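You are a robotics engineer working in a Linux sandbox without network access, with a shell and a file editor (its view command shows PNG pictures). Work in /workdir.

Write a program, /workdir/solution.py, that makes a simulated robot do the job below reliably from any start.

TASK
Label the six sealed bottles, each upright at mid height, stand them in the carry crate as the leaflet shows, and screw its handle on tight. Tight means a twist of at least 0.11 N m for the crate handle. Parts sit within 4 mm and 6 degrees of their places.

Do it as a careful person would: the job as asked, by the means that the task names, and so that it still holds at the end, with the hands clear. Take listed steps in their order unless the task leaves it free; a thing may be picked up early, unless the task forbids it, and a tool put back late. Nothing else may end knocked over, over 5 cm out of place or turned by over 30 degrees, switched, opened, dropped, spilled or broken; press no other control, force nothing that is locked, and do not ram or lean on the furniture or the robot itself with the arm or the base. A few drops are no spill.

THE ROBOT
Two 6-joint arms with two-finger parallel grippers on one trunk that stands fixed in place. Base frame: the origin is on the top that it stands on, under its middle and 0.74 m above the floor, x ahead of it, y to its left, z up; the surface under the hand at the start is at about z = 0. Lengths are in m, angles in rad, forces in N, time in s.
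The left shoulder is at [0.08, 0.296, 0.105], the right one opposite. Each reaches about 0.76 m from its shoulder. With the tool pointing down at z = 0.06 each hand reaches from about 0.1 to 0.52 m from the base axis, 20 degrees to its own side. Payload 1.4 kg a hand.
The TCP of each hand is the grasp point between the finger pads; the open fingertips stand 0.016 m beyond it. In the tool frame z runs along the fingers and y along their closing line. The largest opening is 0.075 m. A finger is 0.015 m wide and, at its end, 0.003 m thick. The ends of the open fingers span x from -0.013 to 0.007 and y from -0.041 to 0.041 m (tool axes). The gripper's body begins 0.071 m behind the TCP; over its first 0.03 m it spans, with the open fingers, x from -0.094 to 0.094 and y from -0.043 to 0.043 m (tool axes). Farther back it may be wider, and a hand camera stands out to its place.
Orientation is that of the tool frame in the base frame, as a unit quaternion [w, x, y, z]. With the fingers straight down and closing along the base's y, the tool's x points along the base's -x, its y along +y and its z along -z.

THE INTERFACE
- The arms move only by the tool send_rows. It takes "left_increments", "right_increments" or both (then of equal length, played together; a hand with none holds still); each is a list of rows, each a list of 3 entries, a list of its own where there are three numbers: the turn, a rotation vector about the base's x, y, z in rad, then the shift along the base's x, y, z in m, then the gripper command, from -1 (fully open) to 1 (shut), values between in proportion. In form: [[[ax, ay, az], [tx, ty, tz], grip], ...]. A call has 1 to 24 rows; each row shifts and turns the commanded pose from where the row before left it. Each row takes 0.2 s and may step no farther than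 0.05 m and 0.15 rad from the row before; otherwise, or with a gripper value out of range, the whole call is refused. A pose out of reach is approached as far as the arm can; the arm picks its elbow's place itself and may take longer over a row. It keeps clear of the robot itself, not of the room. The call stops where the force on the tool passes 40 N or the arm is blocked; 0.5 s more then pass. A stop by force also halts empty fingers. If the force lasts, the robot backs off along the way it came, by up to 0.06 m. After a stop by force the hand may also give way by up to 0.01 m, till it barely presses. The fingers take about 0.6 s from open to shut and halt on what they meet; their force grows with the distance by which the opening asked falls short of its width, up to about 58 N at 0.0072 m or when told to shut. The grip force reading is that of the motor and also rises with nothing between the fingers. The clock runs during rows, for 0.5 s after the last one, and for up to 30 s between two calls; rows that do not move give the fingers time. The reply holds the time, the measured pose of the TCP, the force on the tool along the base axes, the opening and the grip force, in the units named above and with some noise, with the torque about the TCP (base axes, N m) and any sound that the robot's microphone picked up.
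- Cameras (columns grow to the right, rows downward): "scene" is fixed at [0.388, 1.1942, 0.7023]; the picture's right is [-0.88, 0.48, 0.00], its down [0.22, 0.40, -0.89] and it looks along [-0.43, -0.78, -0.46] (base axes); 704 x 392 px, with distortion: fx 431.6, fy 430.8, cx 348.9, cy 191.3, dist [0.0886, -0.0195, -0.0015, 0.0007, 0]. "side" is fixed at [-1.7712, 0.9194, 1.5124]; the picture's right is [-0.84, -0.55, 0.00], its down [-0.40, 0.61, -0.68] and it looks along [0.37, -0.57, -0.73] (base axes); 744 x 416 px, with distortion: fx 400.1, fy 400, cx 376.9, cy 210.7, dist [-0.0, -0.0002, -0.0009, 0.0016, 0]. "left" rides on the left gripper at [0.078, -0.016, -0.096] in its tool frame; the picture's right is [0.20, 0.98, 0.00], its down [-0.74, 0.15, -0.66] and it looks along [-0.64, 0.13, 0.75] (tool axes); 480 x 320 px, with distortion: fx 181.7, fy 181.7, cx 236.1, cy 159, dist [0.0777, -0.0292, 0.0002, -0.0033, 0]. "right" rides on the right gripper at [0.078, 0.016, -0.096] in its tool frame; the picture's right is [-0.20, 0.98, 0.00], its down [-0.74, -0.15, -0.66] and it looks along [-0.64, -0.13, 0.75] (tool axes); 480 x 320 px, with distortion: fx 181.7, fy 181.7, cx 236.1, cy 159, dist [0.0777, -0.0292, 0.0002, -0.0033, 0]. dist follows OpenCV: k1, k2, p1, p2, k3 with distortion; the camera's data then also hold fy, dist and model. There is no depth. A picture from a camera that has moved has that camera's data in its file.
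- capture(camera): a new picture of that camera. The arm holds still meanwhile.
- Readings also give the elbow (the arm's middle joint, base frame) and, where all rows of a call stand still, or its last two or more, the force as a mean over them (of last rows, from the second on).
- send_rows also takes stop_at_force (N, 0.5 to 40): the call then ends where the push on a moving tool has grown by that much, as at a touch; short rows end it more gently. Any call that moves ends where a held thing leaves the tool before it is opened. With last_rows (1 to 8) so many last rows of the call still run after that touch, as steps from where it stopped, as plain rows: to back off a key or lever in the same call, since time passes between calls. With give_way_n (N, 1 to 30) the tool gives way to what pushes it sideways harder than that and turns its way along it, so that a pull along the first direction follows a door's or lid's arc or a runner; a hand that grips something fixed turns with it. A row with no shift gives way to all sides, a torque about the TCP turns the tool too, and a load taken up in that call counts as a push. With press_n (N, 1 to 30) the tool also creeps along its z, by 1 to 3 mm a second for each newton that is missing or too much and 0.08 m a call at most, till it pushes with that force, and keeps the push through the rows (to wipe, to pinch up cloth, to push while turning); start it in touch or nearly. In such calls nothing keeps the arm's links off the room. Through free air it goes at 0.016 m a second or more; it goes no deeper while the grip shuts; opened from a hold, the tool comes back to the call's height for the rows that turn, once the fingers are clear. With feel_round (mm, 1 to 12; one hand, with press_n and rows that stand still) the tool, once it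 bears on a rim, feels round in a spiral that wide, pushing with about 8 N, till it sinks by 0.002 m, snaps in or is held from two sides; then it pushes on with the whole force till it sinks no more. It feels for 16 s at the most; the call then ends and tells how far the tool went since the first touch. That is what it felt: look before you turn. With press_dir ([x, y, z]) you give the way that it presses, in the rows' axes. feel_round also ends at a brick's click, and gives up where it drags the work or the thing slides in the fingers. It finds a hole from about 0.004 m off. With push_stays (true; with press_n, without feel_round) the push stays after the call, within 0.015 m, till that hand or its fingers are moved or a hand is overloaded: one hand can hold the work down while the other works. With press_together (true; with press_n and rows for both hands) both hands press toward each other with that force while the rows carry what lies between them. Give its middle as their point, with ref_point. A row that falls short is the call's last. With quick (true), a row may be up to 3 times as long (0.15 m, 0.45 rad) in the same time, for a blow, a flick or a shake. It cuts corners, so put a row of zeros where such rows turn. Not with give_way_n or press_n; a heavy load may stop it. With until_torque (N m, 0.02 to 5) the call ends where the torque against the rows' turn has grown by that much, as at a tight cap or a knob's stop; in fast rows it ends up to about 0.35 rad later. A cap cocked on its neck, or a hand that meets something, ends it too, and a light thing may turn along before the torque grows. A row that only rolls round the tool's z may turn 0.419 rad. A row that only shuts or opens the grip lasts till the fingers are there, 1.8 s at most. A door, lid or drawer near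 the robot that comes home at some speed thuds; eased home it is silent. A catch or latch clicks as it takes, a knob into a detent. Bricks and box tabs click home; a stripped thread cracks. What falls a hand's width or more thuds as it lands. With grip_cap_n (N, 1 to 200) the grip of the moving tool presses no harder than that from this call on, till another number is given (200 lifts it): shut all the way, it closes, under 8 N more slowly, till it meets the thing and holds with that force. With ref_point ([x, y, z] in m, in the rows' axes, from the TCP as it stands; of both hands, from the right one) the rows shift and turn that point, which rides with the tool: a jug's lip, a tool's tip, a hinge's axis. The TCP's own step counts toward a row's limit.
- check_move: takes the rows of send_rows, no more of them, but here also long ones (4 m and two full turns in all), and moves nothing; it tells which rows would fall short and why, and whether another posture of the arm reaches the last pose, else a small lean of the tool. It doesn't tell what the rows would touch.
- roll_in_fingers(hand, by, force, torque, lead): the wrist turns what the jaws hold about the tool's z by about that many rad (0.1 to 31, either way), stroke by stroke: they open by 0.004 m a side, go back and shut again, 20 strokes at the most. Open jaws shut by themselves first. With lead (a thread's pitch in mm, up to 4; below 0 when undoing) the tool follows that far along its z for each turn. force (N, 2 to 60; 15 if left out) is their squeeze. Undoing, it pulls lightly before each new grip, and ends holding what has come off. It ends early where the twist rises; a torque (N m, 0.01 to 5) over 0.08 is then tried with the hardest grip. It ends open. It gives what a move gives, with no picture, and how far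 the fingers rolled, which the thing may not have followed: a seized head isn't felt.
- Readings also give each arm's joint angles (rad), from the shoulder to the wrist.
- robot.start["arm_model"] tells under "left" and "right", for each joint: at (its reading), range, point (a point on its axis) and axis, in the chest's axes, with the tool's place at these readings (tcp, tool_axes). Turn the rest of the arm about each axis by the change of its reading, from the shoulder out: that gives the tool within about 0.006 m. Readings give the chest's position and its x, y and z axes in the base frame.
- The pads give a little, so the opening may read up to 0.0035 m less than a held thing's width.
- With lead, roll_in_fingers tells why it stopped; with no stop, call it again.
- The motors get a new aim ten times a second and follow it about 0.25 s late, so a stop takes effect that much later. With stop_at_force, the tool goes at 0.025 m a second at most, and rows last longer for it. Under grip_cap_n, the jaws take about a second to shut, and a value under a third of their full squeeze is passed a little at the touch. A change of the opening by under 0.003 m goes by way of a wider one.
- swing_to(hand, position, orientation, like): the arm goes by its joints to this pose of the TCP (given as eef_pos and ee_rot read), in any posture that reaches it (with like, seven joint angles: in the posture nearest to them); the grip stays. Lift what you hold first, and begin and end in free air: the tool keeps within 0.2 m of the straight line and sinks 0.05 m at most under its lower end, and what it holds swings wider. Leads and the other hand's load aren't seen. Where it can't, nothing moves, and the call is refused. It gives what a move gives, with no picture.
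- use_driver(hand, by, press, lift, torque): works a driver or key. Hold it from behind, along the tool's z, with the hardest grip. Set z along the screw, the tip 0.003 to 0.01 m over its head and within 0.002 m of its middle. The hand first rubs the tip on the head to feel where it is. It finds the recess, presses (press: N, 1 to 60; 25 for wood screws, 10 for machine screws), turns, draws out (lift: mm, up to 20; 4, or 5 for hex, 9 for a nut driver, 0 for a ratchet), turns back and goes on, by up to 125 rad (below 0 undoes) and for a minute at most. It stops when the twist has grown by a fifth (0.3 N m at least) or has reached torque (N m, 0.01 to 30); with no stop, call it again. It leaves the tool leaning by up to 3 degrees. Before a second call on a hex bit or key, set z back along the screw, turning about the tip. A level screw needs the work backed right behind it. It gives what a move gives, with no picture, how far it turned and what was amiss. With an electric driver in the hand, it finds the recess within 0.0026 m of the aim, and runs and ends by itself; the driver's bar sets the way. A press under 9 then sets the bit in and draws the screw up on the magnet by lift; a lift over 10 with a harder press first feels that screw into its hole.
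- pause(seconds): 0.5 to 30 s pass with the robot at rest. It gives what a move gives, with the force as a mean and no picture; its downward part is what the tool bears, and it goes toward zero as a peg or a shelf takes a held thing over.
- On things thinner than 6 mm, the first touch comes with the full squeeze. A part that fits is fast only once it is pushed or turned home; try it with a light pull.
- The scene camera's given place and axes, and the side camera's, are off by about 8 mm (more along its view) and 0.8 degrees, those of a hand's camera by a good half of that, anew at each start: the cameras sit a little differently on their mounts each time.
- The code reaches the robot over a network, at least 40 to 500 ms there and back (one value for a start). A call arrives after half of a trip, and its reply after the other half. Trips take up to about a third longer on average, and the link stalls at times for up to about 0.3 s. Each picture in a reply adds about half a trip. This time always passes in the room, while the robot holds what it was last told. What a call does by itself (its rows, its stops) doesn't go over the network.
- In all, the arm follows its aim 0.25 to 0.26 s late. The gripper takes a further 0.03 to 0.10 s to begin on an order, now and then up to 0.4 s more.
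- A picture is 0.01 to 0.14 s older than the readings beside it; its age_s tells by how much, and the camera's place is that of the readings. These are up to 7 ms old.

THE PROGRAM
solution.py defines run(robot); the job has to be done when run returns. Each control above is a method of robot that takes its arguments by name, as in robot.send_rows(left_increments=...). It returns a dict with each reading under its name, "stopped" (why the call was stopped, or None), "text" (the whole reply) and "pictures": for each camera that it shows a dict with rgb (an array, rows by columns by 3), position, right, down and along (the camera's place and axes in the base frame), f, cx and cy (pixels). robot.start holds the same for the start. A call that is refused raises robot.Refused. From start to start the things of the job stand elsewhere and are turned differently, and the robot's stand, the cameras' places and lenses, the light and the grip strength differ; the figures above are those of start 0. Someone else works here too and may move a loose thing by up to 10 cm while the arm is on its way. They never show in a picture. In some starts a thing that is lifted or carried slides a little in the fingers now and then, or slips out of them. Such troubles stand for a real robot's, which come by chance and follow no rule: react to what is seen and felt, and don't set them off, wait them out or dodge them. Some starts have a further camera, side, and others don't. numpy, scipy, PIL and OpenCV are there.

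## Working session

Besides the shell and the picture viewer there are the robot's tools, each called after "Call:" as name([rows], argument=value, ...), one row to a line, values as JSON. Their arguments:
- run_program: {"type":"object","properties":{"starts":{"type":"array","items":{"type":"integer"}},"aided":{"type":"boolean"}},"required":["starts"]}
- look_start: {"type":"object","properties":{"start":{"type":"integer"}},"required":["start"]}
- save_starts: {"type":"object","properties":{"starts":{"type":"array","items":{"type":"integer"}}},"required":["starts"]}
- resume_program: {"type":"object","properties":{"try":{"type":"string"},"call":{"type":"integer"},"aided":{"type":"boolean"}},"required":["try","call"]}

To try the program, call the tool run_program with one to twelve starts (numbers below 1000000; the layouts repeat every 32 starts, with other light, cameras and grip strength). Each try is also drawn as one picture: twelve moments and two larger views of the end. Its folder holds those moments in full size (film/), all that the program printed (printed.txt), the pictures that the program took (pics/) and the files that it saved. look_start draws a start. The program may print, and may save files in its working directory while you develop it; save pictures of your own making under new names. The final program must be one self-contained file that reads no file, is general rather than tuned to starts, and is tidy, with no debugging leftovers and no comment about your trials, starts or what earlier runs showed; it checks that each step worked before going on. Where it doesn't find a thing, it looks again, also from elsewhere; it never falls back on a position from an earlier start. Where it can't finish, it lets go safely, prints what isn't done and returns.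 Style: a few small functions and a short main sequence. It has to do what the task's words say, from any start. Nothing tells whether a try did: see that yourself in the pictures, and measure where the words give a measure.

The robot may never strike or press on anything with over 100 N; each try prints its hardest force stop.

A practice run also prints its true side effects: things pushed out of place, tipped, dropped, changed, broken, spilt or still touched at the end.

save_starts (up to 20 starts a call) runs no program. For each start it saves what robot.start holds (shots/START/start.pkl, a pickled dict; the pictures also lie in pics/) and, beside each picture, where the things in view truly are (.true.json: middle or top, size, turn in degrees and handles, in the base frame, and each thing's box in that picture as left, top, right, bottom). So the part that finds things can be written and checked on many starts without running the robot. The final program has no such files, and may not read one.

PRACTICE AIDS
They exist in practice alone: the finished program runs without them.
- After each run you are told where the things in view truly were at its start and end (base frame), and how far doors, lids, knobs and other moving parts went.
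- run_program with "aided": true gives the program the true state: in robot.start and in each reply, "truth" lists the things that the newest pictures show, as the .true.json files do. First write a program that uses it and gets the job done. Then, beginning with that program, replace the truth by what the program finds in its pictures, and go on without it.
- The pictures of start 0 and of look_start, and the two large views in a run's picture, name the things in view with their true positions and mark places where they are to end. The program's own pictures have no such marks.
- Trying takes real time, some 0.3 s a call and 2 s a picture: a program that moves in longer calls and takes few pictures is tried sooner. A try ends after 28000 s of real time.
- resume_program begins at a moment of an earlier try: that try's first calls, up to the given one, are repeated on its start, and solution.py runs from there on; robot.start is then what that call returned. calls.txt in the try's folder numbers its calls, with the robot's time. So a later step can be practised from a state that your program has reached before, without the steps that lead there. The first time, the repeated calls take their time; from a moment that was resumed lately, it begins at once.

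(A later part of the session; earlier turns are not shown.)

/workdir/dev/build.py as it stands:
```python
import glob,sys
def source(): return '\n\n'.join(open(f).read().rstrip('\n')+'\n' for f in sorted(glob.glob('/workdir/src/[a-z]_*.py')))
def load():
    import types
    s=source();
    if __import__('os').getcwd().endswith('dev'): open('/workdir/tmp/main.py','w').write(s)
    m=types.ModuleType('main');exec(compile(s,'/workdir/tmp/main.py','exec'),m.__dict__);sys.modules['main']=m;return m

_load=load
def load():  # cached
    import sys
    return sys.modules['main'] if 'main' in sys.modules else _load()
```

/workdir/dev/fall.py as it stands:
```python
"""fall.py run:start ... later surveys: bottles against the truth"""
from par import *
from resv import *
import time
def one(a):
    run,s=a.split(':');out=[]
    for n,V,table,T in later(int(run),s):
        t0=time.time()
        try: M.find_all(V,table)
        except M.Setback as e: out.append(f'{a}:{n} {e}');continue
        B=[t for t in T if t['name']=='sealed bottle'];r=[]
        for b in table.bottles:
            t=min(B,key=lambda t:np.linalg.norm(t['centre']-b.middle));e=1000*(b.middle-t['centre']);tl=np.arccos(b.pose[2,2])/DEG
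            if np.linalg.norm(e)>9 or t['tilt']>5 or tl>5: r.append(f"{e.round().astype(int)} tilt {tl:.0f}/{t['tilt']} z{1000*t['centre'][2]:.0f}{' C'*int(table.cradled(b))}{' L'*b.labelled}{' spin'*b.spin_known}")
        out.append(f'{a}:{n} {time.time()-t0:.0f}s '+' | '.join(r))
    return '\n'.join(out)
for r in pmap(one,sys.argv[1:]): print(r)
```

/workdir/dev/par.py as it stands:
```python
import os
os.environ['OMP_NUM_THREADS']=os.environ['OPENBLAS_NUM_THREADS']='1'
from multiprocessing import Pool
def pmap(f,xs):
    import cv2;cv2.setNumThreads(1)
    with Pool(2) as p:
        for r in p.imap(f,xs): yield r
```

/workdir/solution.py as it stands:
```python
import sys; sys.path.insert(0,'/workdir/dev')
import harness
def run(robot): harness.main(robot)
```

```bash
cd /workdir; ls; cat dev/rs.sh; wc -l src/*
```

```text
dev
pics
runs
shots
solution.py
src
src_bak_038
src_bak_042
src_bak_043
src_bak_045
src_bak_046
src_bak_047
start0
tmp
#!/bin/bash
# rs.sh [try call [body]]
if [ -z "$1" ]; then A=""; else A=",harness.${3:-steps},('$1',$2)"; fi
printf "import sys; sys.path.insert(0,'/workdir/dev')\nimport harness\ndef run(robot): harness.main(robot$A)\n" > /workdir/solution.py
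cd /workdir/dev; python -c "import harness"
   161 src/a_base.py
   160 src/b_shapes.py
   260 src/c_vision.py
   232 src/d_search.py
   303 src/e_motion.py
   313 src/f_survey.py
   234 src/g_bottles.py
   156 src/h_labels.py
   221 src/i_fallen.py
   101 src/j_steps.py
   134 src/k_crate.py
   211 src/l_handle.py
    75 src/m_main.py
  2561 total
```

```bash
cd /workdir/dev; cp -r ../src ../src_bak_047b; (timeout 280 python dry.py 2>&1 | tail -8) & (timeout 250 python fall.py 47:64003 45:400005 45:400030 43:900051 2>&1 | tail -40); wait
```

```text
47:64003:74 30s [ 7  7 -1] tilt 0/0 z79 | [-1  3  0] tilt 90/90 z43 C
47:64003:152 42s [ 6  8 -1] tilt 0/0 z79 | [ 8  4 -1] tilt 0/0 z79 | [ 9  8 -1] tilt 0/0 z79 | [12  5 -1] tilt 0/0 z79 | [ 2  3 -3] tilt 70/70 z56 L
47:64003:302 42s [ 5  9 -1] tilt 0/0 z79 | [10  7 -1] tilt 0/0 z79 | [ 1  3 -2] tilt 117/118 z52 L | [0 3 0] tilt 74/72 z54 L
47:64003:375 48s [ 9  4 -1] tilt 0/0 z79 | [ 0  2 -2] tilt 107/107 z39 L | [ 3  3 -4] tilt 64/65 z53 | [ 1  3 -2] tilt 99/99 z29 L spin
45:400005:71 29s [-1  1  0] tilt 90/90 z43 C
45:400005:314 59s [-1  1  0] tilt 90/90 z43 C
45:400005:363 56s [-2  1  0] tilt 90/90 z43 C
45:400030:189 39s 
43:900051:106 35s [0 0 0] tilt 90/90 z25 | [-2  7  0] tilt 90/90 z43 C L spin
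24 shoved 0 *****pd*pdCCCCCCHtttttttt ok 15s
25 shoved 0 ******CCCCCCHtttttttt ok 12s
26 shoved 0 ******CCCCCCHtttttttt ok 13s
27 shoved 0 ******CCCCCCHtttttttt ok 11s
28 shoved 0 ******CCCCCCHtttttttt ok 10s
29 shoved 28 ******CCCCCCHtttttttt ok 9s
30 shoved 0 rd******CCCCCCHtttttttt ok 10s
31 shoved 0 rdrd*****pd*CCCCCCHtttttttt ok 18s
```

```bash
cd /workdir/dev; bash rs.sh; cat harness.py; cat ../solution.py
```

```text
"""dev harness: logs skills against the truth, saves the state before each skill for resume_program"""
import sys,io,os,pickle,traceback,time,functools
import build,rec
M=build.load()
from main import *
np.set_printoptions(precision=1,suppress=True,linewidth=170)
SH=dict(BOTTLE=BOTTLE,LABEL=LABEL,RACK=RACK,CRADLE=CRADLE,CRATE=CRATE,HANDLE=HANDLE,STAND=STAND,**{f'S{k}':s for k,s in enumerate(SLOTS)})
NAME={BOTTLE:'sealed bottle',CRADLE:'bottle cradle',CRATE:'carry crate',HANDLE:'crate handle',RACK:'sticky label',LABEL:'sticky label',STAND:'handle stand'}
class P(pickle.Pickler):
    def persistent_id(s,o):
        if isinstance(o,rec.Rec): return 'robot'
        return next((k for k,v in SH.items() if v is o),None)
def dumps(o): f=io.BytesIO();P(f).dump(o);return f.getvalue()
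def loads(b,robot=None):
    u=pickle.Unpickler(io.BytesIO(b));u.persistent_load=lambda k:robot if k=='robot' else SH[k];return u.load()
G=Plan(max_calls=1080,max_setbacks=4,setbacks=0,robot=None,base=0,states={},f=None,notes=[])
def n(): return G.base+len(G.robot.log)-1
def log(*a): print(*a,file=G.f,flush=True)
def nearest(name,p):
    T=[t for t in G.robot.truth or [] if t['name']==name]
    return min(T,key=lambda t:np.linalg.norm(t['centre']-p)) if T else None
def err(thing):
    p=thing.middle
    t=nearest(NAME[thing.shape],p)
    if t is None or thing.shape is RACK: return ''
    return 'err %s z %.1f tilt %s yaw %.1f/%s'%(1000*(p-t['centre'])[:2],1000*t['centre'][2],t.get('tilt'),heading(thing.pose[:3,0])/DEG,t['yaw'])
def hook(name,after=None,before=None,obj=M):
    f=getattr(obj,name)
    @functools.wraps(f)
    def g(*a,**k):
        if G.robot is None: return f(*a,**k)
        if before: before(*a,**k)
        r=f(*a,**k)
        if after: after(r,*a,**k)
        return r
    setattr(obj,name,g)
def mark(name):
    def b(arm,table,*a,**k):
        G.arm,G.table=arm,table
        if name.endswith('_step'): G.states[n()]=dumps((arm,table))
        else: log(f'[{n()} t{G.robot.last["clock"]:.0f}] {name}',*(['r %.2f az %.0f'%(reach(x.middle),bearing(x.middle)/DEG) for x in a if isinstance(x,Thing)]))
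    hook(name,before=b)
for nm in 'pivot_handle survey labelling_step crating_step handle_step pick_up raise_up carry_level stand_down lay_in_cradle take_label set_label press_label inspect_label pinch_label shift_label inspect_hint put_in_crate take_handle mount_handle tighten let_go put_back'.split():
    if hasattr(M,nm): mark(nm)
def a_fit(r,views,thing,others,parts=None,*a,**k):
    move,hits=r[:2]
    moved=Thing(thing.shape,move@thing.pose)
    log(f'   {n()} fit {NAME[thing.shape].split()[-1]} views {len(views)} move',1000*(moved.middle-thing.middle),'rot',step_between(np.eye(4),move)[1]/DEG,'hits %.2f'%hits,err(moved))
    G.notes.append((n(),'fit',dumps((thing.shape,thing.pose,move,parts,[(o.shape,o.pose) for o in others],views[0].tool,views[0].pose))))
hook('fit_thing',a_fit)
hook('share',lambda r,views,hue,*a,**k: log('      share',hue,'%.2f'%r) if sys._getframe(2).f_code.co_name=='locate' else None)
def a_label(r,views,bottle,*a,**k):
    t=nearest('sticky label',bottle.point(.025,0,.075));b=nearest('sealed bottle',bottle.middle)
    s=''
    if t and b:
        d=np.array(t['centre'])-b['centre'];s='true height %.1f spin err %.1f'%(78.5+1000*d@bottle.pose[:3,2],np.arctan2(d@bottle.pose[:3,1],d@bottle.pose[:3,0])/DEG)+' radial %.1f'%(1000*np.hypot(d@bottle.pose[:3,1],d@bottle.pose[:3,0]))
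    log(f'   {n()} label',r and round(1000*r,1),s)
hook('find_label',a_label)
hook('take',lambda r,arm,*a,**k:log(f'   {n()} gap %.1f > %.1f'%(1000*arm.load.width,1000*arm.gap)),obj=Arm)
hook('lower_in',lambda r,arm,path:log(f'   {n()} lower_in',r))
hook('sink',lambda r,arm,h,d:log(f'   {n()} sink {d} {r:.4f}'),obj=Arm)
hook('turn_bar',lambda r,arm,*a:log(f'   {n()} turn_bar',r,arm.grip_force,G.robot.last['left_moment']))
hook('settle',lambda r,arm,T,*a,**k:log(f'   {n()} settle',1000*step_between(T,arm.pose)[0],step_between(T,arm.pose)[1]/DEG,'pitch %.0f'%(np.arccos(-T[2,2])/DEG)),obj=Arm)
hook('play',lambda r,arm,*a,**k:r and log(f'   {n()} STOP',r,''),obj=Arm)
def b_load(arm,view,swing=15):
    G.l0=arm.load.pose;G.notes.append((n(),'load',dumps((arm.load.shape,arm.load.pose,arm.load.thing.colour,view.tool,view.pose,swing,arm.gain))))
hook('check_load',lambda r,arm,*a,**k:log(f'   {n()} load',1000*step_between(G.l0,arm.load.pose)[0],step_between(G.l0,arm.load.pose)[1]/DEG,err(Thing(arm.load.shape,arm.pose@arm.load.pose))),b_load)
hook('calibrate',lambda r,*a:log('   offsets',r[0]/DEG,'mount',1000*(r[1]-MOUNT)[:3,3]))
class Enough(Exception): pass
def b_play(*a,**k):
    if n()>G.max_calls: raise Enough('calls')
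hook('play',None,b_play,obj=Arm)
def b_letgo(*a):
    G.setbacks+=1
    if G.setbacks>=G.max_setbacks: raise Enough('setbacks')
hook('let_go',None,b_letgo)
def mode_b():
    sv=M.survey
    def survey(arm,table,*a):
        sv(arm,table,*a)
        for b in table.bottles: b.labelled=b.spin_known=True
        table.slots=list(SLOTS)
    M.survey=survey
    def fl(views,bottle,*a,**k): bottle.spin_known=True;return .075
    M.find_label=fl
def strip_test():
    tb=M.turn_bar
    def turn_bar(arm,entry,angle):
        r=tb(arm,entry,angle)
        if r and G.table.stalls==1:
            T=arm.target
            for k in range(1,16):
                arm.play([arm.joints(T@turn(2,.03*k))]*2);L=G.robot.last;h=[t for t in L['truth'] if t['name'] in('crate handle','carry crate')]
                log('   strip %d lag %.3f'%(k,arm.aim[5]-arm.q[5]),L['left_moment'],arm.grip_force,arm.gap,[t['yaw'] for t in h],[l for l in L['text'].split('\n') if 'crack' in l])
        return r
    M.turn_bar=turn_bar
def main(robot,body=None,resume=None):
    import re
    st=re.search(r'_start(\d+)',os.getcwd());G.start=st=int(st.group(1)) if st else 0
    if 100000<=st<300000: mode_b()
    if 200000<=st<400000: strip_test()
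    if 500000<=st<600000: mode_h()
    if 32000<=st<64000: body=drop_data
    if 64000<=st<100000: natural_drops(LABEL if st<96000 else BOTTLE);G.max_calls=560;G.max_setbacks=5
    G.robot=robot=rec.Rec(robot);G.f=open('log.txt','w');log(os.getcwd())
    M.print=lambda *a:(log(f'   {n()} PRINT',*a),str(a[0]).startswith(('setback','not done','done')) and print(n(),*a))
    try:
        if resume:
            import glob
            d=glob.glob(f'/workdir/runs/{resume[0]}*')[0];G.base=resume[1]
            G.arm,G.table=loads(pickle.load(open(d+'/states.pkl','rb'))[0][resume[1]],robot)
            body(robot,G.arm,G.table)
        else: (body or M.run)(robot)
        print('ran to the end at call',n(),'t',robot.last['clock'])
    except Exception as e:
        tb=traceback.extract_tb(e.__traceback__);print(repr(e),'call',n(),'>'.join(f'{f.name}:{f.lineno}' for f in tb[1:] if f.name!='g'))
        try: robot.capture(camera='left');robot.capture(camera='scene')
        except Exception: pass
    finally:
        robot.save();pickle.dump((G.states,G.notes,G.base),open('states.pkl','wb'));G.f.close()
def steps(robot,arm,table):
    while M.tidying_step(arm,table) or M.labelling_step(arm,table) or M.crating_step(arm,table) or M.handle_step(arm,table): pass
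def mode_h():
    M.labelling_step=M.crating_step=lambda *a:False
    M.tighten=lambda *a:1/0
    G.max_calls,G.max_setbacks=170,1
DROPS={12:['chan','wall','cap'],18:['cap','wall','prop'],21:['stand','chan','gap'],3:['prop','wall','cap'],10:['wall','chan','stand'],11:['gap','prop','cap']}
def forced(kinds,stop=False):
    sl,tl=M.set_label,M.take_label;kinds=list(kinds);fresh=[]
    def take_label(arm,table,plan):
        if not kinds and stop and not table.strays: raise Enough('all drops done')
        tl(arm,table,plan);fresh.append(plan)
    def set_label(arm,table,bottle,plan):
        if not(fresh and kinds) or table.strays: fresh.clear();return sl(arm,table,bottle,plan)
        slot=fresh.pop().slot;kind=kinds.pop(0);r,c=table.rack,table.cradle;s=np.sign((c.place-r.place)@r.pose[:3,1]);log('FORCED',kind)
        if kind=='stand':
            P=(Plan(pose=T,legs=[([T],.05,None)]) for sp in free_spots(arm,table,[]) for a in (112,-112,128,-128) for T in [tool_pose(sp+[0,0,.088],bearing(sp)+a*DEG,-84*DEG)])
            arm.travel(choose(arm,P,table.things(),-1).pose,table.things())
        else:
            x,y=slot[:2,3];p={'chan':r.point(.5*x,y),'wall':r.point(x,y+.008*s),'prop':r.point(-.2*x,s*.096),'cap':c.point(.088,.01),'gap':c.point(.125,.03)}[kind]
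            T=arm.target;arm.glide(shift(z=.015*(kind=='cap'))@T);T=arm.target;arm.glide(arm.eased(shift(*(p-(T@arm.load.pose)[:3,3])[:2])@T))
        arm.open(.05);G.setbacks-=1;raise Setback('forced drop '+kind)
    M.set_label,M.take_label=set_label,take_label
def near_labels(p): return [(t['centre'],t['tilt'],t['yaw']) for t in G.robot.truth or [] if t['name']=='sticky label' and np.linalg.norm((t['centre']-p)[:2])<.09]
hook('read_label',lambda r,view,near,*a:log(f'   {n()} read',1000*near,r is not None and (1000*apply(r,LABEL.middle),round(np.arccos(r[2,2])/DEG),round(heading(r[:3,1])/DEG-90)),near_labels(near)))
hook('find_free_labels',lambda r,top,t:log('   slots',len(t.slots),'hints',[(1000*l[:2]).astype(int).tolist() for l in t.hints],t.unpressed))
hook('press_label',lambda r,arm,table,b,*a:log('   pressed',near_labels(b.middle)[:2]))
def all_labels(): return [(np.round(1000*np.array(t['centre'])).astype(int).tolist(),t['tilt'],t['yaw']) for t in G.robot.truth or [] if t['name']=='sticky label' and (t['centre'][2]<.038 or t['centre'][2]>.047 or t['tilt']>8)]
def drop_on_way(arm,table,plan,frac):
    P=arm.spaced(route(arm,arm.joints(plan.look),table.things()))
    k=int(frac*len(P));P=P[:k+3];poses=fk(np.vstack([arm.aim,P]))
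    rows=[[w.tolist(),m.tolist(),1. if i<k else -.4] for i,(m,w) in enumerate(map(step_between,poses,poses[1:]))]
    for j in range(0,len(rows),24): r=arm.robot.send_rows(left_increments=rows[j:j+24])
    arm.read(r);arm.aim=arm.q if r['stopped'] else P[-1];log('   DROP at row',k,'of',len(P),1000*poses[k][:3,3],r['stopped'])
    arm.jaws=-.4;arm.gap=.0525
def drop_data(robot):
    M.park_right_arm(robot);arm,table=Arm(robot,'left'),Table();arm.rise(.24);M.survey(arm,table,0)
    rng=np.random.default_rng(G.start);count=[0];known=[]
    def set_label(arm,table,bottle,plan):
        drop_on_way(arm,table,plan,rng.uniform(.05,.95));arm.load=None;count[0]+=1
        M.back_off(arm);G.states[n()]=dumps((arm,table));M.survey(arm,table,(6,-6,3,-3,9,0)[count[0]-1]);log('   LABELS',all_labels())
        G.states[n()]=dumps((arm,table))
        for c,tilt,yaw in all_labels():
            if any(np.linalg.norm(np.subtract(c,o))<6 for o in known): continue
            known.append(c);c=np.array(c)*MM
            for side in (1,-1):
                P=(Plan(pose=T,legs=[([T],OPEN,None)]) for h in (.07,.09,.11) for a in (45,25,65,5) for T in [arm.eased(tool_pose([*c[:2],h],bearing(c)+side*a*DEG,10*DEG))])
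                p=choose(arm,P,table.things())
                if p: go_to(arm,table,p.pose,OPEN);log(f'   {n()} CLOSE',1000*c,all_labels())
        table.strays=[];table.unpressed=False
    M.set_label=set_label
    while count[0]<4 and n()<400: M.labelling_step(arm,table)
hook('find_free_labels',lambda r,top,t:log('   LABELS',all_labels()))
hook('pinch_label',lambda r,arm,table,p:log('   pinched cover %.1f over %.1f room %.1f'%(1000*p.cover,1000*p.over,1000*p.room)))
def natural_drops(kind,most=9):
    """let go of a carried thing some rows into its way"""
    rng=np.random.default_rng(G.start);count=[0];tv=Arm.travel;home=[];skip=[0]
    def drop(arm,T,things,top):
        P=arm.spaced(route(arm,arm.joints(T),things));k=int(rng.integers(1,max(2,min(top,len(P)-1))));P=P[:k+2];poses=fk(np.vstack([arm.aim,P]));j=1-2*(arm.gap+.008)/OPEN
        rows=[[w.tolist(),m.tolist(),1. if i<k else j] for i,(m,w) in enumerate(map(step_between,poses,poses[1:]))]
        r=arm.robot.send_rows(left_increments=rows[:24]);arm.read(r);arm.aim=arm.q;arm.jaws=j;arm.load=None
        count[0]+=1;G.setbacks-=1;log('FORCED row',k,'at',1000*poses[k][:3,3]);raise Setback('forced drop')
    def travel(arm,T,things):
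        who=[f.name for f in traceback.extract_stack()]
        if arm.load is not None and arm.load.shape is kind and count[0]<most and 'let_go' not in who:
            if kind is LABEL and 'set_label' in who:
                if getattr(arm.load,'fresh',0): home[:]=[arm.target]
                else: tv(arm,home[0],things)
                drop(arm,T,things,12)
            if kind is BOTTLE and 'tidying_step' not in who:
                skip[0]-=1
                if skip[0]<0: skip[0]=int(rng.integers(1,4));drop(arm,T,things,20 if rng.random()<.4 else 9)
        return tv(arm,T,things)
    Arm.travel=travel
    if kind is LABEL:
        tl=M.take_label
        def take_label(arm,table,plan): tl(arm,table,plan);arm.load.fresh=1
        M.take_label=take_label
    else:
        def take_label(arm,table,plan): table.slots=[s for s in table.slots if s is not plan.slot];next(b for b in table.bottles if table.cradled(b)).labelled=True
        def fl(views,bottle,*a,**k): bottle.spin_known=True;return .075
        M.take_label,M.set_label,M.find_label=take_label,lambda *a:None,fl
        sv=M.survey
        def survey(arm,table,*a):
            first=not table.bottles;sv(arm,table,*a)
            if first:
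                for b in sorted(table.bottles,key=lambda b:reach(b.middle))[2:]: b.labelled=b.spin_known=True;table.slots.pop()
            log('   BOTTLES',[err(b)+' t%.0f'%(np.arccos(b.pose[2,2])/DEG) for b in table.bottles if not b.upright],[(t['centre'],t['tilt']) for t in G.robot.truth or [] if t['name']=='sealed bottle' and t['tilt']>4])
        M.survey=survey
hook('tidying_step',before=lambda arm,table:G.states.__setitem__(n(),dumps((arm,table))))
import sys; sys.path.insert(0,'/workdir/dev')
import harness
def run(robot): harness.main(robot)
```

Call:
run_program(starts=[64002,64013,64020,96004,96014,96022], aided=true)

```text
start 64002: the program ran to its end; ended at 415 s after 242 calls; force stops 0; side effects: six label is still touched; picture: runs/048_start64002/film.png
truly, at the start (base frame, m): carry crate middle [0.424, 0.429, 0.031], turned -88.0 degrees; sealed bottle middle [0.231, 0.654, 0.079], turned -73.0 degrees; sticky label middle [0.25, 0.194, 0.042], turned -167.0 degrees; sealed bottle middle [0.28, 0.528, 0.079], turned 116.0 degrees; sticky label middle [0.261, 0.14, 0.042], turned -167.0 degrees; sealed bottle middle [0.38, 0.591, 0.079], turned 113.0 degrees; sticky label middle [0.273, 0.086, 0.042], turned -167.0 degrees; sealed bottle middle [0.214, 0.74, 0.079], turned -69.0 degrees; sticky label middle [0.314, 0.208, 0.042], turned -167.0 degrees; sealed bottle middle [0.33, 0.683, 0.079], turned 175.0 degrees; sticky label middle [0.326, 0.154, 0.042], turned -167.0 degrees; sealed bottle middle [0.454, 0.705, 0.079], turned -146.0 degrees; sticky label middle [0.338, 0.101, 0.042], turned -167.0 degrees; crate handle middle [0.436, 0.175, 0.088], turned -123.0 degrees; drip tray middle [0.428, -0.315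, 0.011], turned -90.0 degrees; stand base middle [0.318, -0.315, 0.111], turned -90.0 degrees
truly, at the end (base frame, m): carry crate middle [0.424, 0.429, 0.031], turned -88.0 degrees; sealed bottle middle [0.231, 0.654, 0.079], turned -73.0 degrees; sticky label middle [0.249, 0.194, 0.042], turned -167.0 degrees; sealed bottle middle [0.252, 0.383, 0.043], turned -1.0 degrees; sticky label middle [0.261, 0.14, 0.042], turned -167.0 degrees; sealed bottle middle [0.38, 0.591, 0.079], turned 113.0 degrees; sticky label middle [0.273, 0.086, 0.042], turned -167.0 degrees; sealed bottle middle [0.214, 0.74, 0.079], turned -69.0 degrees; sticky label middle [0.309, 0.273, 0.049], turned -89.0 degrees; sealed bottle middle [0.33, 0.683, 0.079], turned 175.0 degrees; sticky label middle [0.326, 0.154, 0.042], turned -167.0 degrees; sealed bottle middle [0.454, 0.705, 0.079], turned -146.0 degrees; sticky label middle [0.338, 0.101, 0.042], turned -167.0 degrees; crate handle middle [0.436, 0.175, 0.088], turned -123.0 degrees; label rack middle [0.294, 0.147, 0.023], turned -77.0 degrees; bottle cradle middle [0.252, 0.396, 0.018], turned -91.0 degrees
69 setback: forced drop
127 setback: forced drop
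185 setback: forced drop
AttributeError("'types.SimpleNamespace' object has no attribute 'room'") call 240 run:2580>attempt:2554>work:2564><genexpr>:2564>labelling_step:2154>label_cradled:2114>stray_step:2054>shift_label:2025><lambda>:174

start 64013: the program ran to its end; ended at 674 s after 385 calls; force stops 0; side effects: six label is still touched; six label is still touched; picture: runs/048_start64013/film.png
truly, at the start (base frame, m): carry crate middle [0.364, 0.097, 0.031], turned 91.0 degrees; sealed bottle middle [0.159, 0.336, 0.079], turned -168.0 degrees; sticky label middle [0.152, -0.015, 0.042], turned 169.0 degrees; sealed bottle middle [0.237, 0.374, 0.079], turned 102.0 degrees; sticky label middle [0.142, -0.069, 0.042], turned 169.0 degrees; sealed bottle middle [0.336, 0.321, 0.079], turned 35.0 degrees; sticky label middle [0.131, -0.123, 0.042], turned 169.0 degrees; sealed bottle middle [0.182, 0.471, 0.079], turned -160.0 degrees; sticky label middle [0.217, -0.027, 0.042], turned 169.0 degrees; sealed bottle middle [0.277, 0.478, 0.079], turned 148.0 degrees; sticky label middle [0.207, -0.081, 0.042], turned 169.0 degrees; sealed bottle middle [0.366, 0.431, 0.079], turned -101.0 degrees; sticky label middle [0.196, -0.135, 0.042], turned 169.0 degrees; crate handle middle [0.321, -0.074, 0.088], turned -100.0 degrees; filling funnel middle [0.386, -0.353, 0.041], turned -90.0 degrees; funnel lid middle [0.386, -0.263, 0.013], turned -90.0 degrees
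truly, at the end (base frame, m): 
69 setback: forced drop
121 setback: forced drop
174 setback: forced drop
222 setback: a fallen label is not where it was
278 setback: the grip missed
326 setback: a fallen label is not where it was
AttributeError("'types.SimpleNamespace' object has no attribute 'room'") call 383 run:2580>attempt:2554>work:2564><genexpr>:2564>labelling_step:2154>label_cradled:2114>stray_step:2054>shift_label:2025><lambda>:174

start 64020: the program ran to its end; ended at 527 s after 263 calls; force stops 1, the hardest at 44 N; side effects: six label is still touched; picture: runs/048_start64020/film.png
truly, at the start (base frame, m): carry crate middle [0.417, 0.342, 0.031], turned 161.0 degrees; sealed bottle middle [0.156, 0.413, 0.079], turned 91.0 degrees; sticky label middle [0.296, 0.199, 0.042], turned 179.0 degrees; sealed bottle middle [0.37, 0.534, 0.079], turned -103.0 degrees; sticky label middle [0.295, 0.144, 0.042], turned 179.0 degrees; sealed bottle middle [0.483, 0.611, 0.079], turned 135.0 degrees; sticky label middle [0.294, 0.089, 0.042], turned 179.0 degrees; sealed bottle middle [0.139, 0.597, 0.079], turned -60.0 degrees; sticky label middle [0.362, 0.197, 0.042], turned 179.0 degrees; sealed bottle middle [0.266, 0.609, 0.079], turned 87.0 degrees; sticky label middle [0.361, 0.142, 0.042], turned 179.0 degrees; sealed bottle middle [0.326, 0.704, 0.079], turned -61.0 degrees; sticky label middle [0.36, 0.087, 0.042], turned 179.0 degrees; crate handle middle [0.46, 0.169, 0.088], turned -101.0 degrees; drip tray middle [0.428, -0.315, 0.011], turned -90.0 degrees; stand base middle [0.318, -0.315, 0.111], turned -90.0 degrees
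truly, at the end (base frame, m): carry crate middle [0.417, 0.342, 0.031], turned 161.0 degrees; sealed bottle middle [0.253, 0.384, 0.043], turned 0.0 degrees; sticky label middle [0.285, 0.254, 0.004], turned -180.0 degrees; sealed bottle middle [0.37, 0.534, 0.079], turned -103.0 degrees; sticky label middle [0.12, 0.05, 0.048], turned -22.0 degrees; sealed bottle middle [0.483, 0.611, 0.079], turned 135.0 degrees; sticky label middle [0.294, 0.089, 0.042], turned 179.0 degrees; sealed bottle middle [0.139, 0.597, 0.079], turned -60.0 degrees; sticky label middle [0.326, 0.227, 0.016], turned -7.0 degrees; sealed bottle middle [0.266, 0.609, 0.079], turned 87.0 degrees; sticky label middle [0.361, 0.142, 0.042], turned 179.0 degrees; sealed bottle middle [0.326, 0.704, 0.079], turned -61.0 degrees; sticky label middle [0.36, 0.087, 0.042], turned 179.0 degrees; crate handle middle [0.46, 0.169, 0.088], turned -101.0 degrees; funnel lid middle [0.26, -0.013, 0.013], turned -90.0 degrees; filling funnel middle [0.26, -0.103, 0.041], turned -90.0 degrees
71 setback: forced drop
126 setback: forced drop
182 setback: stopped in row 6 (left hand): the held thing left the tool; the commanded pose is now the measured one
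AttributeError("'types.SimpleNamespace' object has no attribute 'room'") call 261 run:2580>attempt:2554>work:2564><genexpr>:2564>labelling_step:2154>label_cradled:2114>stray_step:2054>shift_label:2025><lambda>:174

start 96004: the program ran to its end; ended at 677 s after 417 calls; force stops 0; side effects: six bottle is still touched; picture: runs/048_start96004/film.png
truly, at the start (base frame, m): carry crate middle [0.398, 0.387, 0.031], turned -113.0 degrees; sealed bottle middle [0.255, 0.53, 0.079], turned -98.0 degrees; sticky label middle [0.225, 0.174, 0.042], turned -158.0 degrees; sealed bottle middle [0.378, 0.564, 0.079], turned -40.0 degrees; sticky label middle [0.245, 0.123, 0.042], turned -158.0 degrees; sealed bottle middle [0.514, 0.609, 0.079], turned -9.0 degrees; sticky label middle [0.266, 0.072, 0.042], turned -158.0 degrees; sealed bottle middle [0.14, 0.531, 0.079], turned -146.0 degrees; sticky label middle [0.286, 0.199, 0.042], turned -158.0 degrees; sealed bottle middle [0.273, 0.706, 0.079], turned 0.0 degrees; sticky label middle [0.306, 0.148, 0.042], turned -158.0 degrees; sealed bottle middle [0.458, 0.694, 0.079], turned 93.0 degrees; sticky label middle [0.327, 0.097, 0.042], turned -158.0 degrees; crate handle middle [0.451, 0.201, 0.088], turned -80.0 degrees; drip tray middle [0.428, -0.315, 0.011], turned -90.0 degrees; stand base middle [0.318, -0.315, 0.111], turned -90.0 degrees
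truly, at the end (base frame, m): carry crate middle [0.398, 0.387, 0.031], turned -113.0 degrees; sealed bottle middle [0.263, 0.542, 0.079], turned -98.0 degrees; sticky label middle [0.225, 0.174, 0.042], turned -158.0 degrees; sealed bottle middle [0.378, 0.564, 0.079], turned -40.0 degrees; sticky label middle [0.245, 0.123, 0.042], turned -158.0 degrees; sealed bottle middle [0.514, 0.609, 0.079], turned -9.0 degrees; sticky label middle [0.266, 0.072, 0.042], turned -158.0 degrees; sealed bottle middle [0.25, 0.378, 0.088], turned 1.0 degrees; sticky label middle [0.286, 0.199, 0.042], turned -158.0 degrees; sealed bottle middle [0.273, 0.706, 0.079], turned 0.0 degrees; sticky label middle [0.306, 0.148, 0.042], turned -158.0 degrees; sealed bottle middle [0.458, 0.694, 0.079], turned 93.0 degrees; sticky label middle [0.327, 0.097, 0.042], turned -158.0 degrees; crate handle middle [0.451, 0.201, 0.088], turned -80.0 degrees; bottle cradle middle [0.253, 0.395, 0.018], turned -91.0 degrees; label rack middle [0.276, 0.136, 0.023], turned -68.0 degrees
49 setback: forced drop
120 setback: forced drop
172 setback: a thing is not where it was
231 setback: a thing is not where it was
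292 setback: a thing is not where it was
354 setback: a thing is not where it was
415 setback: a thing is not where it was
Enough('setbacks') call 415 run:2582>attempt:2554>b_letgo:75

start 96014: the program ran to its end; ended at 407 s after 285 calls; force stops 0; side effects: six bottle is still touched; picture: runs/048_start96014/film.png
truly, at the start (base frame, m): carry crate middle [0.425, 0.356, 0.031], turned -85.0 degrees; sealed bottle middle [0.158, 0.563, 0.079], turned 134.0 degrees; sticky label middle [0.225, 0.231, 0.042], turned 174.0 degrees; sealed bottle middle [0.28, 0.528, 0.079], turned -159.0 degrees; sticky label middle [0.219, 0.176, 0.042], turned 174.0 degrees; sealed bottle middle [0.44, 0.591, 0.079], turned 118.0 degrees; sticky label middle [0.212, 0.122, 0.042], turned 174.0 degrees; sealed bottle middle [0.245, 0.635, 0.079], turned -175.0 degrees; sticky label middle [0.29, 0.224, 0.042], turned 174.0 degrees; sealed bottle middle [0.286, 0.718, 0.079], turned 17.0 degrees; sticky label middle [0.284, 0.169, 0.042], turned 174.0 degrees; sealed bottle middle [0.47, 0.701, 0.079], turned 145.0 degrees; sticky label middle [0.278, 0.114, 0.042], turned 174.0 degrees; crate handle middle [0.379, 0.17, 0.088], turned -64.0 degrees; drip tray middle [0.428, -0.315, 0.011], turned -90.0 degrees; stand base middle [0.318, -0.315, 0.111], turned -90.0 degrees
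truly, at the end (base frame, m): carry crate middle [0.425, 0.356, 0.031], turned -85.0 degrees; sealed bottle middle [0.155, 0.375, 0.028], turned -93.0 degrees; sticky label middle [0.225, 0.231, 0.042], turned 174.0 degrees; sealed bottle middle [0.142, 0.608, 0.025], turned 124.0 degrees; sticky label middle [0.219, 0.176, 0.042], turned 174.0 degrees; sealed bottle middle [0.44, 0.591, 0.079], turned 118.0 degrees; sticky label middle [0.212, 0.122, 0.042], turned 174.0 degrees; sealed bottle middle [0.247, 0.638, 0.079], turned -176.0 degrees; sticky label middle [0.29, 0.224, 0.042], turned 174.0 degrees; sealed bottle middle [0.286, 0.718, 0.079], turned 17.0 degrees; sticky label middle [0.284, 0.169, 0.042], turned 174.0 degrees; sealed bottle middle [0.47, 0.701, 0.079], turned 145.0 degrees; sticky label middle [0.278, 0.114, 0.042], turned 174.0 degrees; crate handle middle [0.379, 0.17, 0.088], turned -64.0 degrees; bottle cradle middle [0.253, 0.395, 0.018], turned -90.0 degrees; label rack middle [0.251, 0.173, 0.023], turned -96.0 degrees
49 setback: forced drop
100 setback: stopped in row 11 (left hand): the held thing left the tool; the commanded pose is now the measured one
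145 setback: out of reach
191 setback: out of reach
237 setback: out of reach
283 setback: out of reach
Enough('setbacks') call 283 run:2582>attempt:2554>b_letgo:75

start 96022: the simulator could not run this start; take another
```

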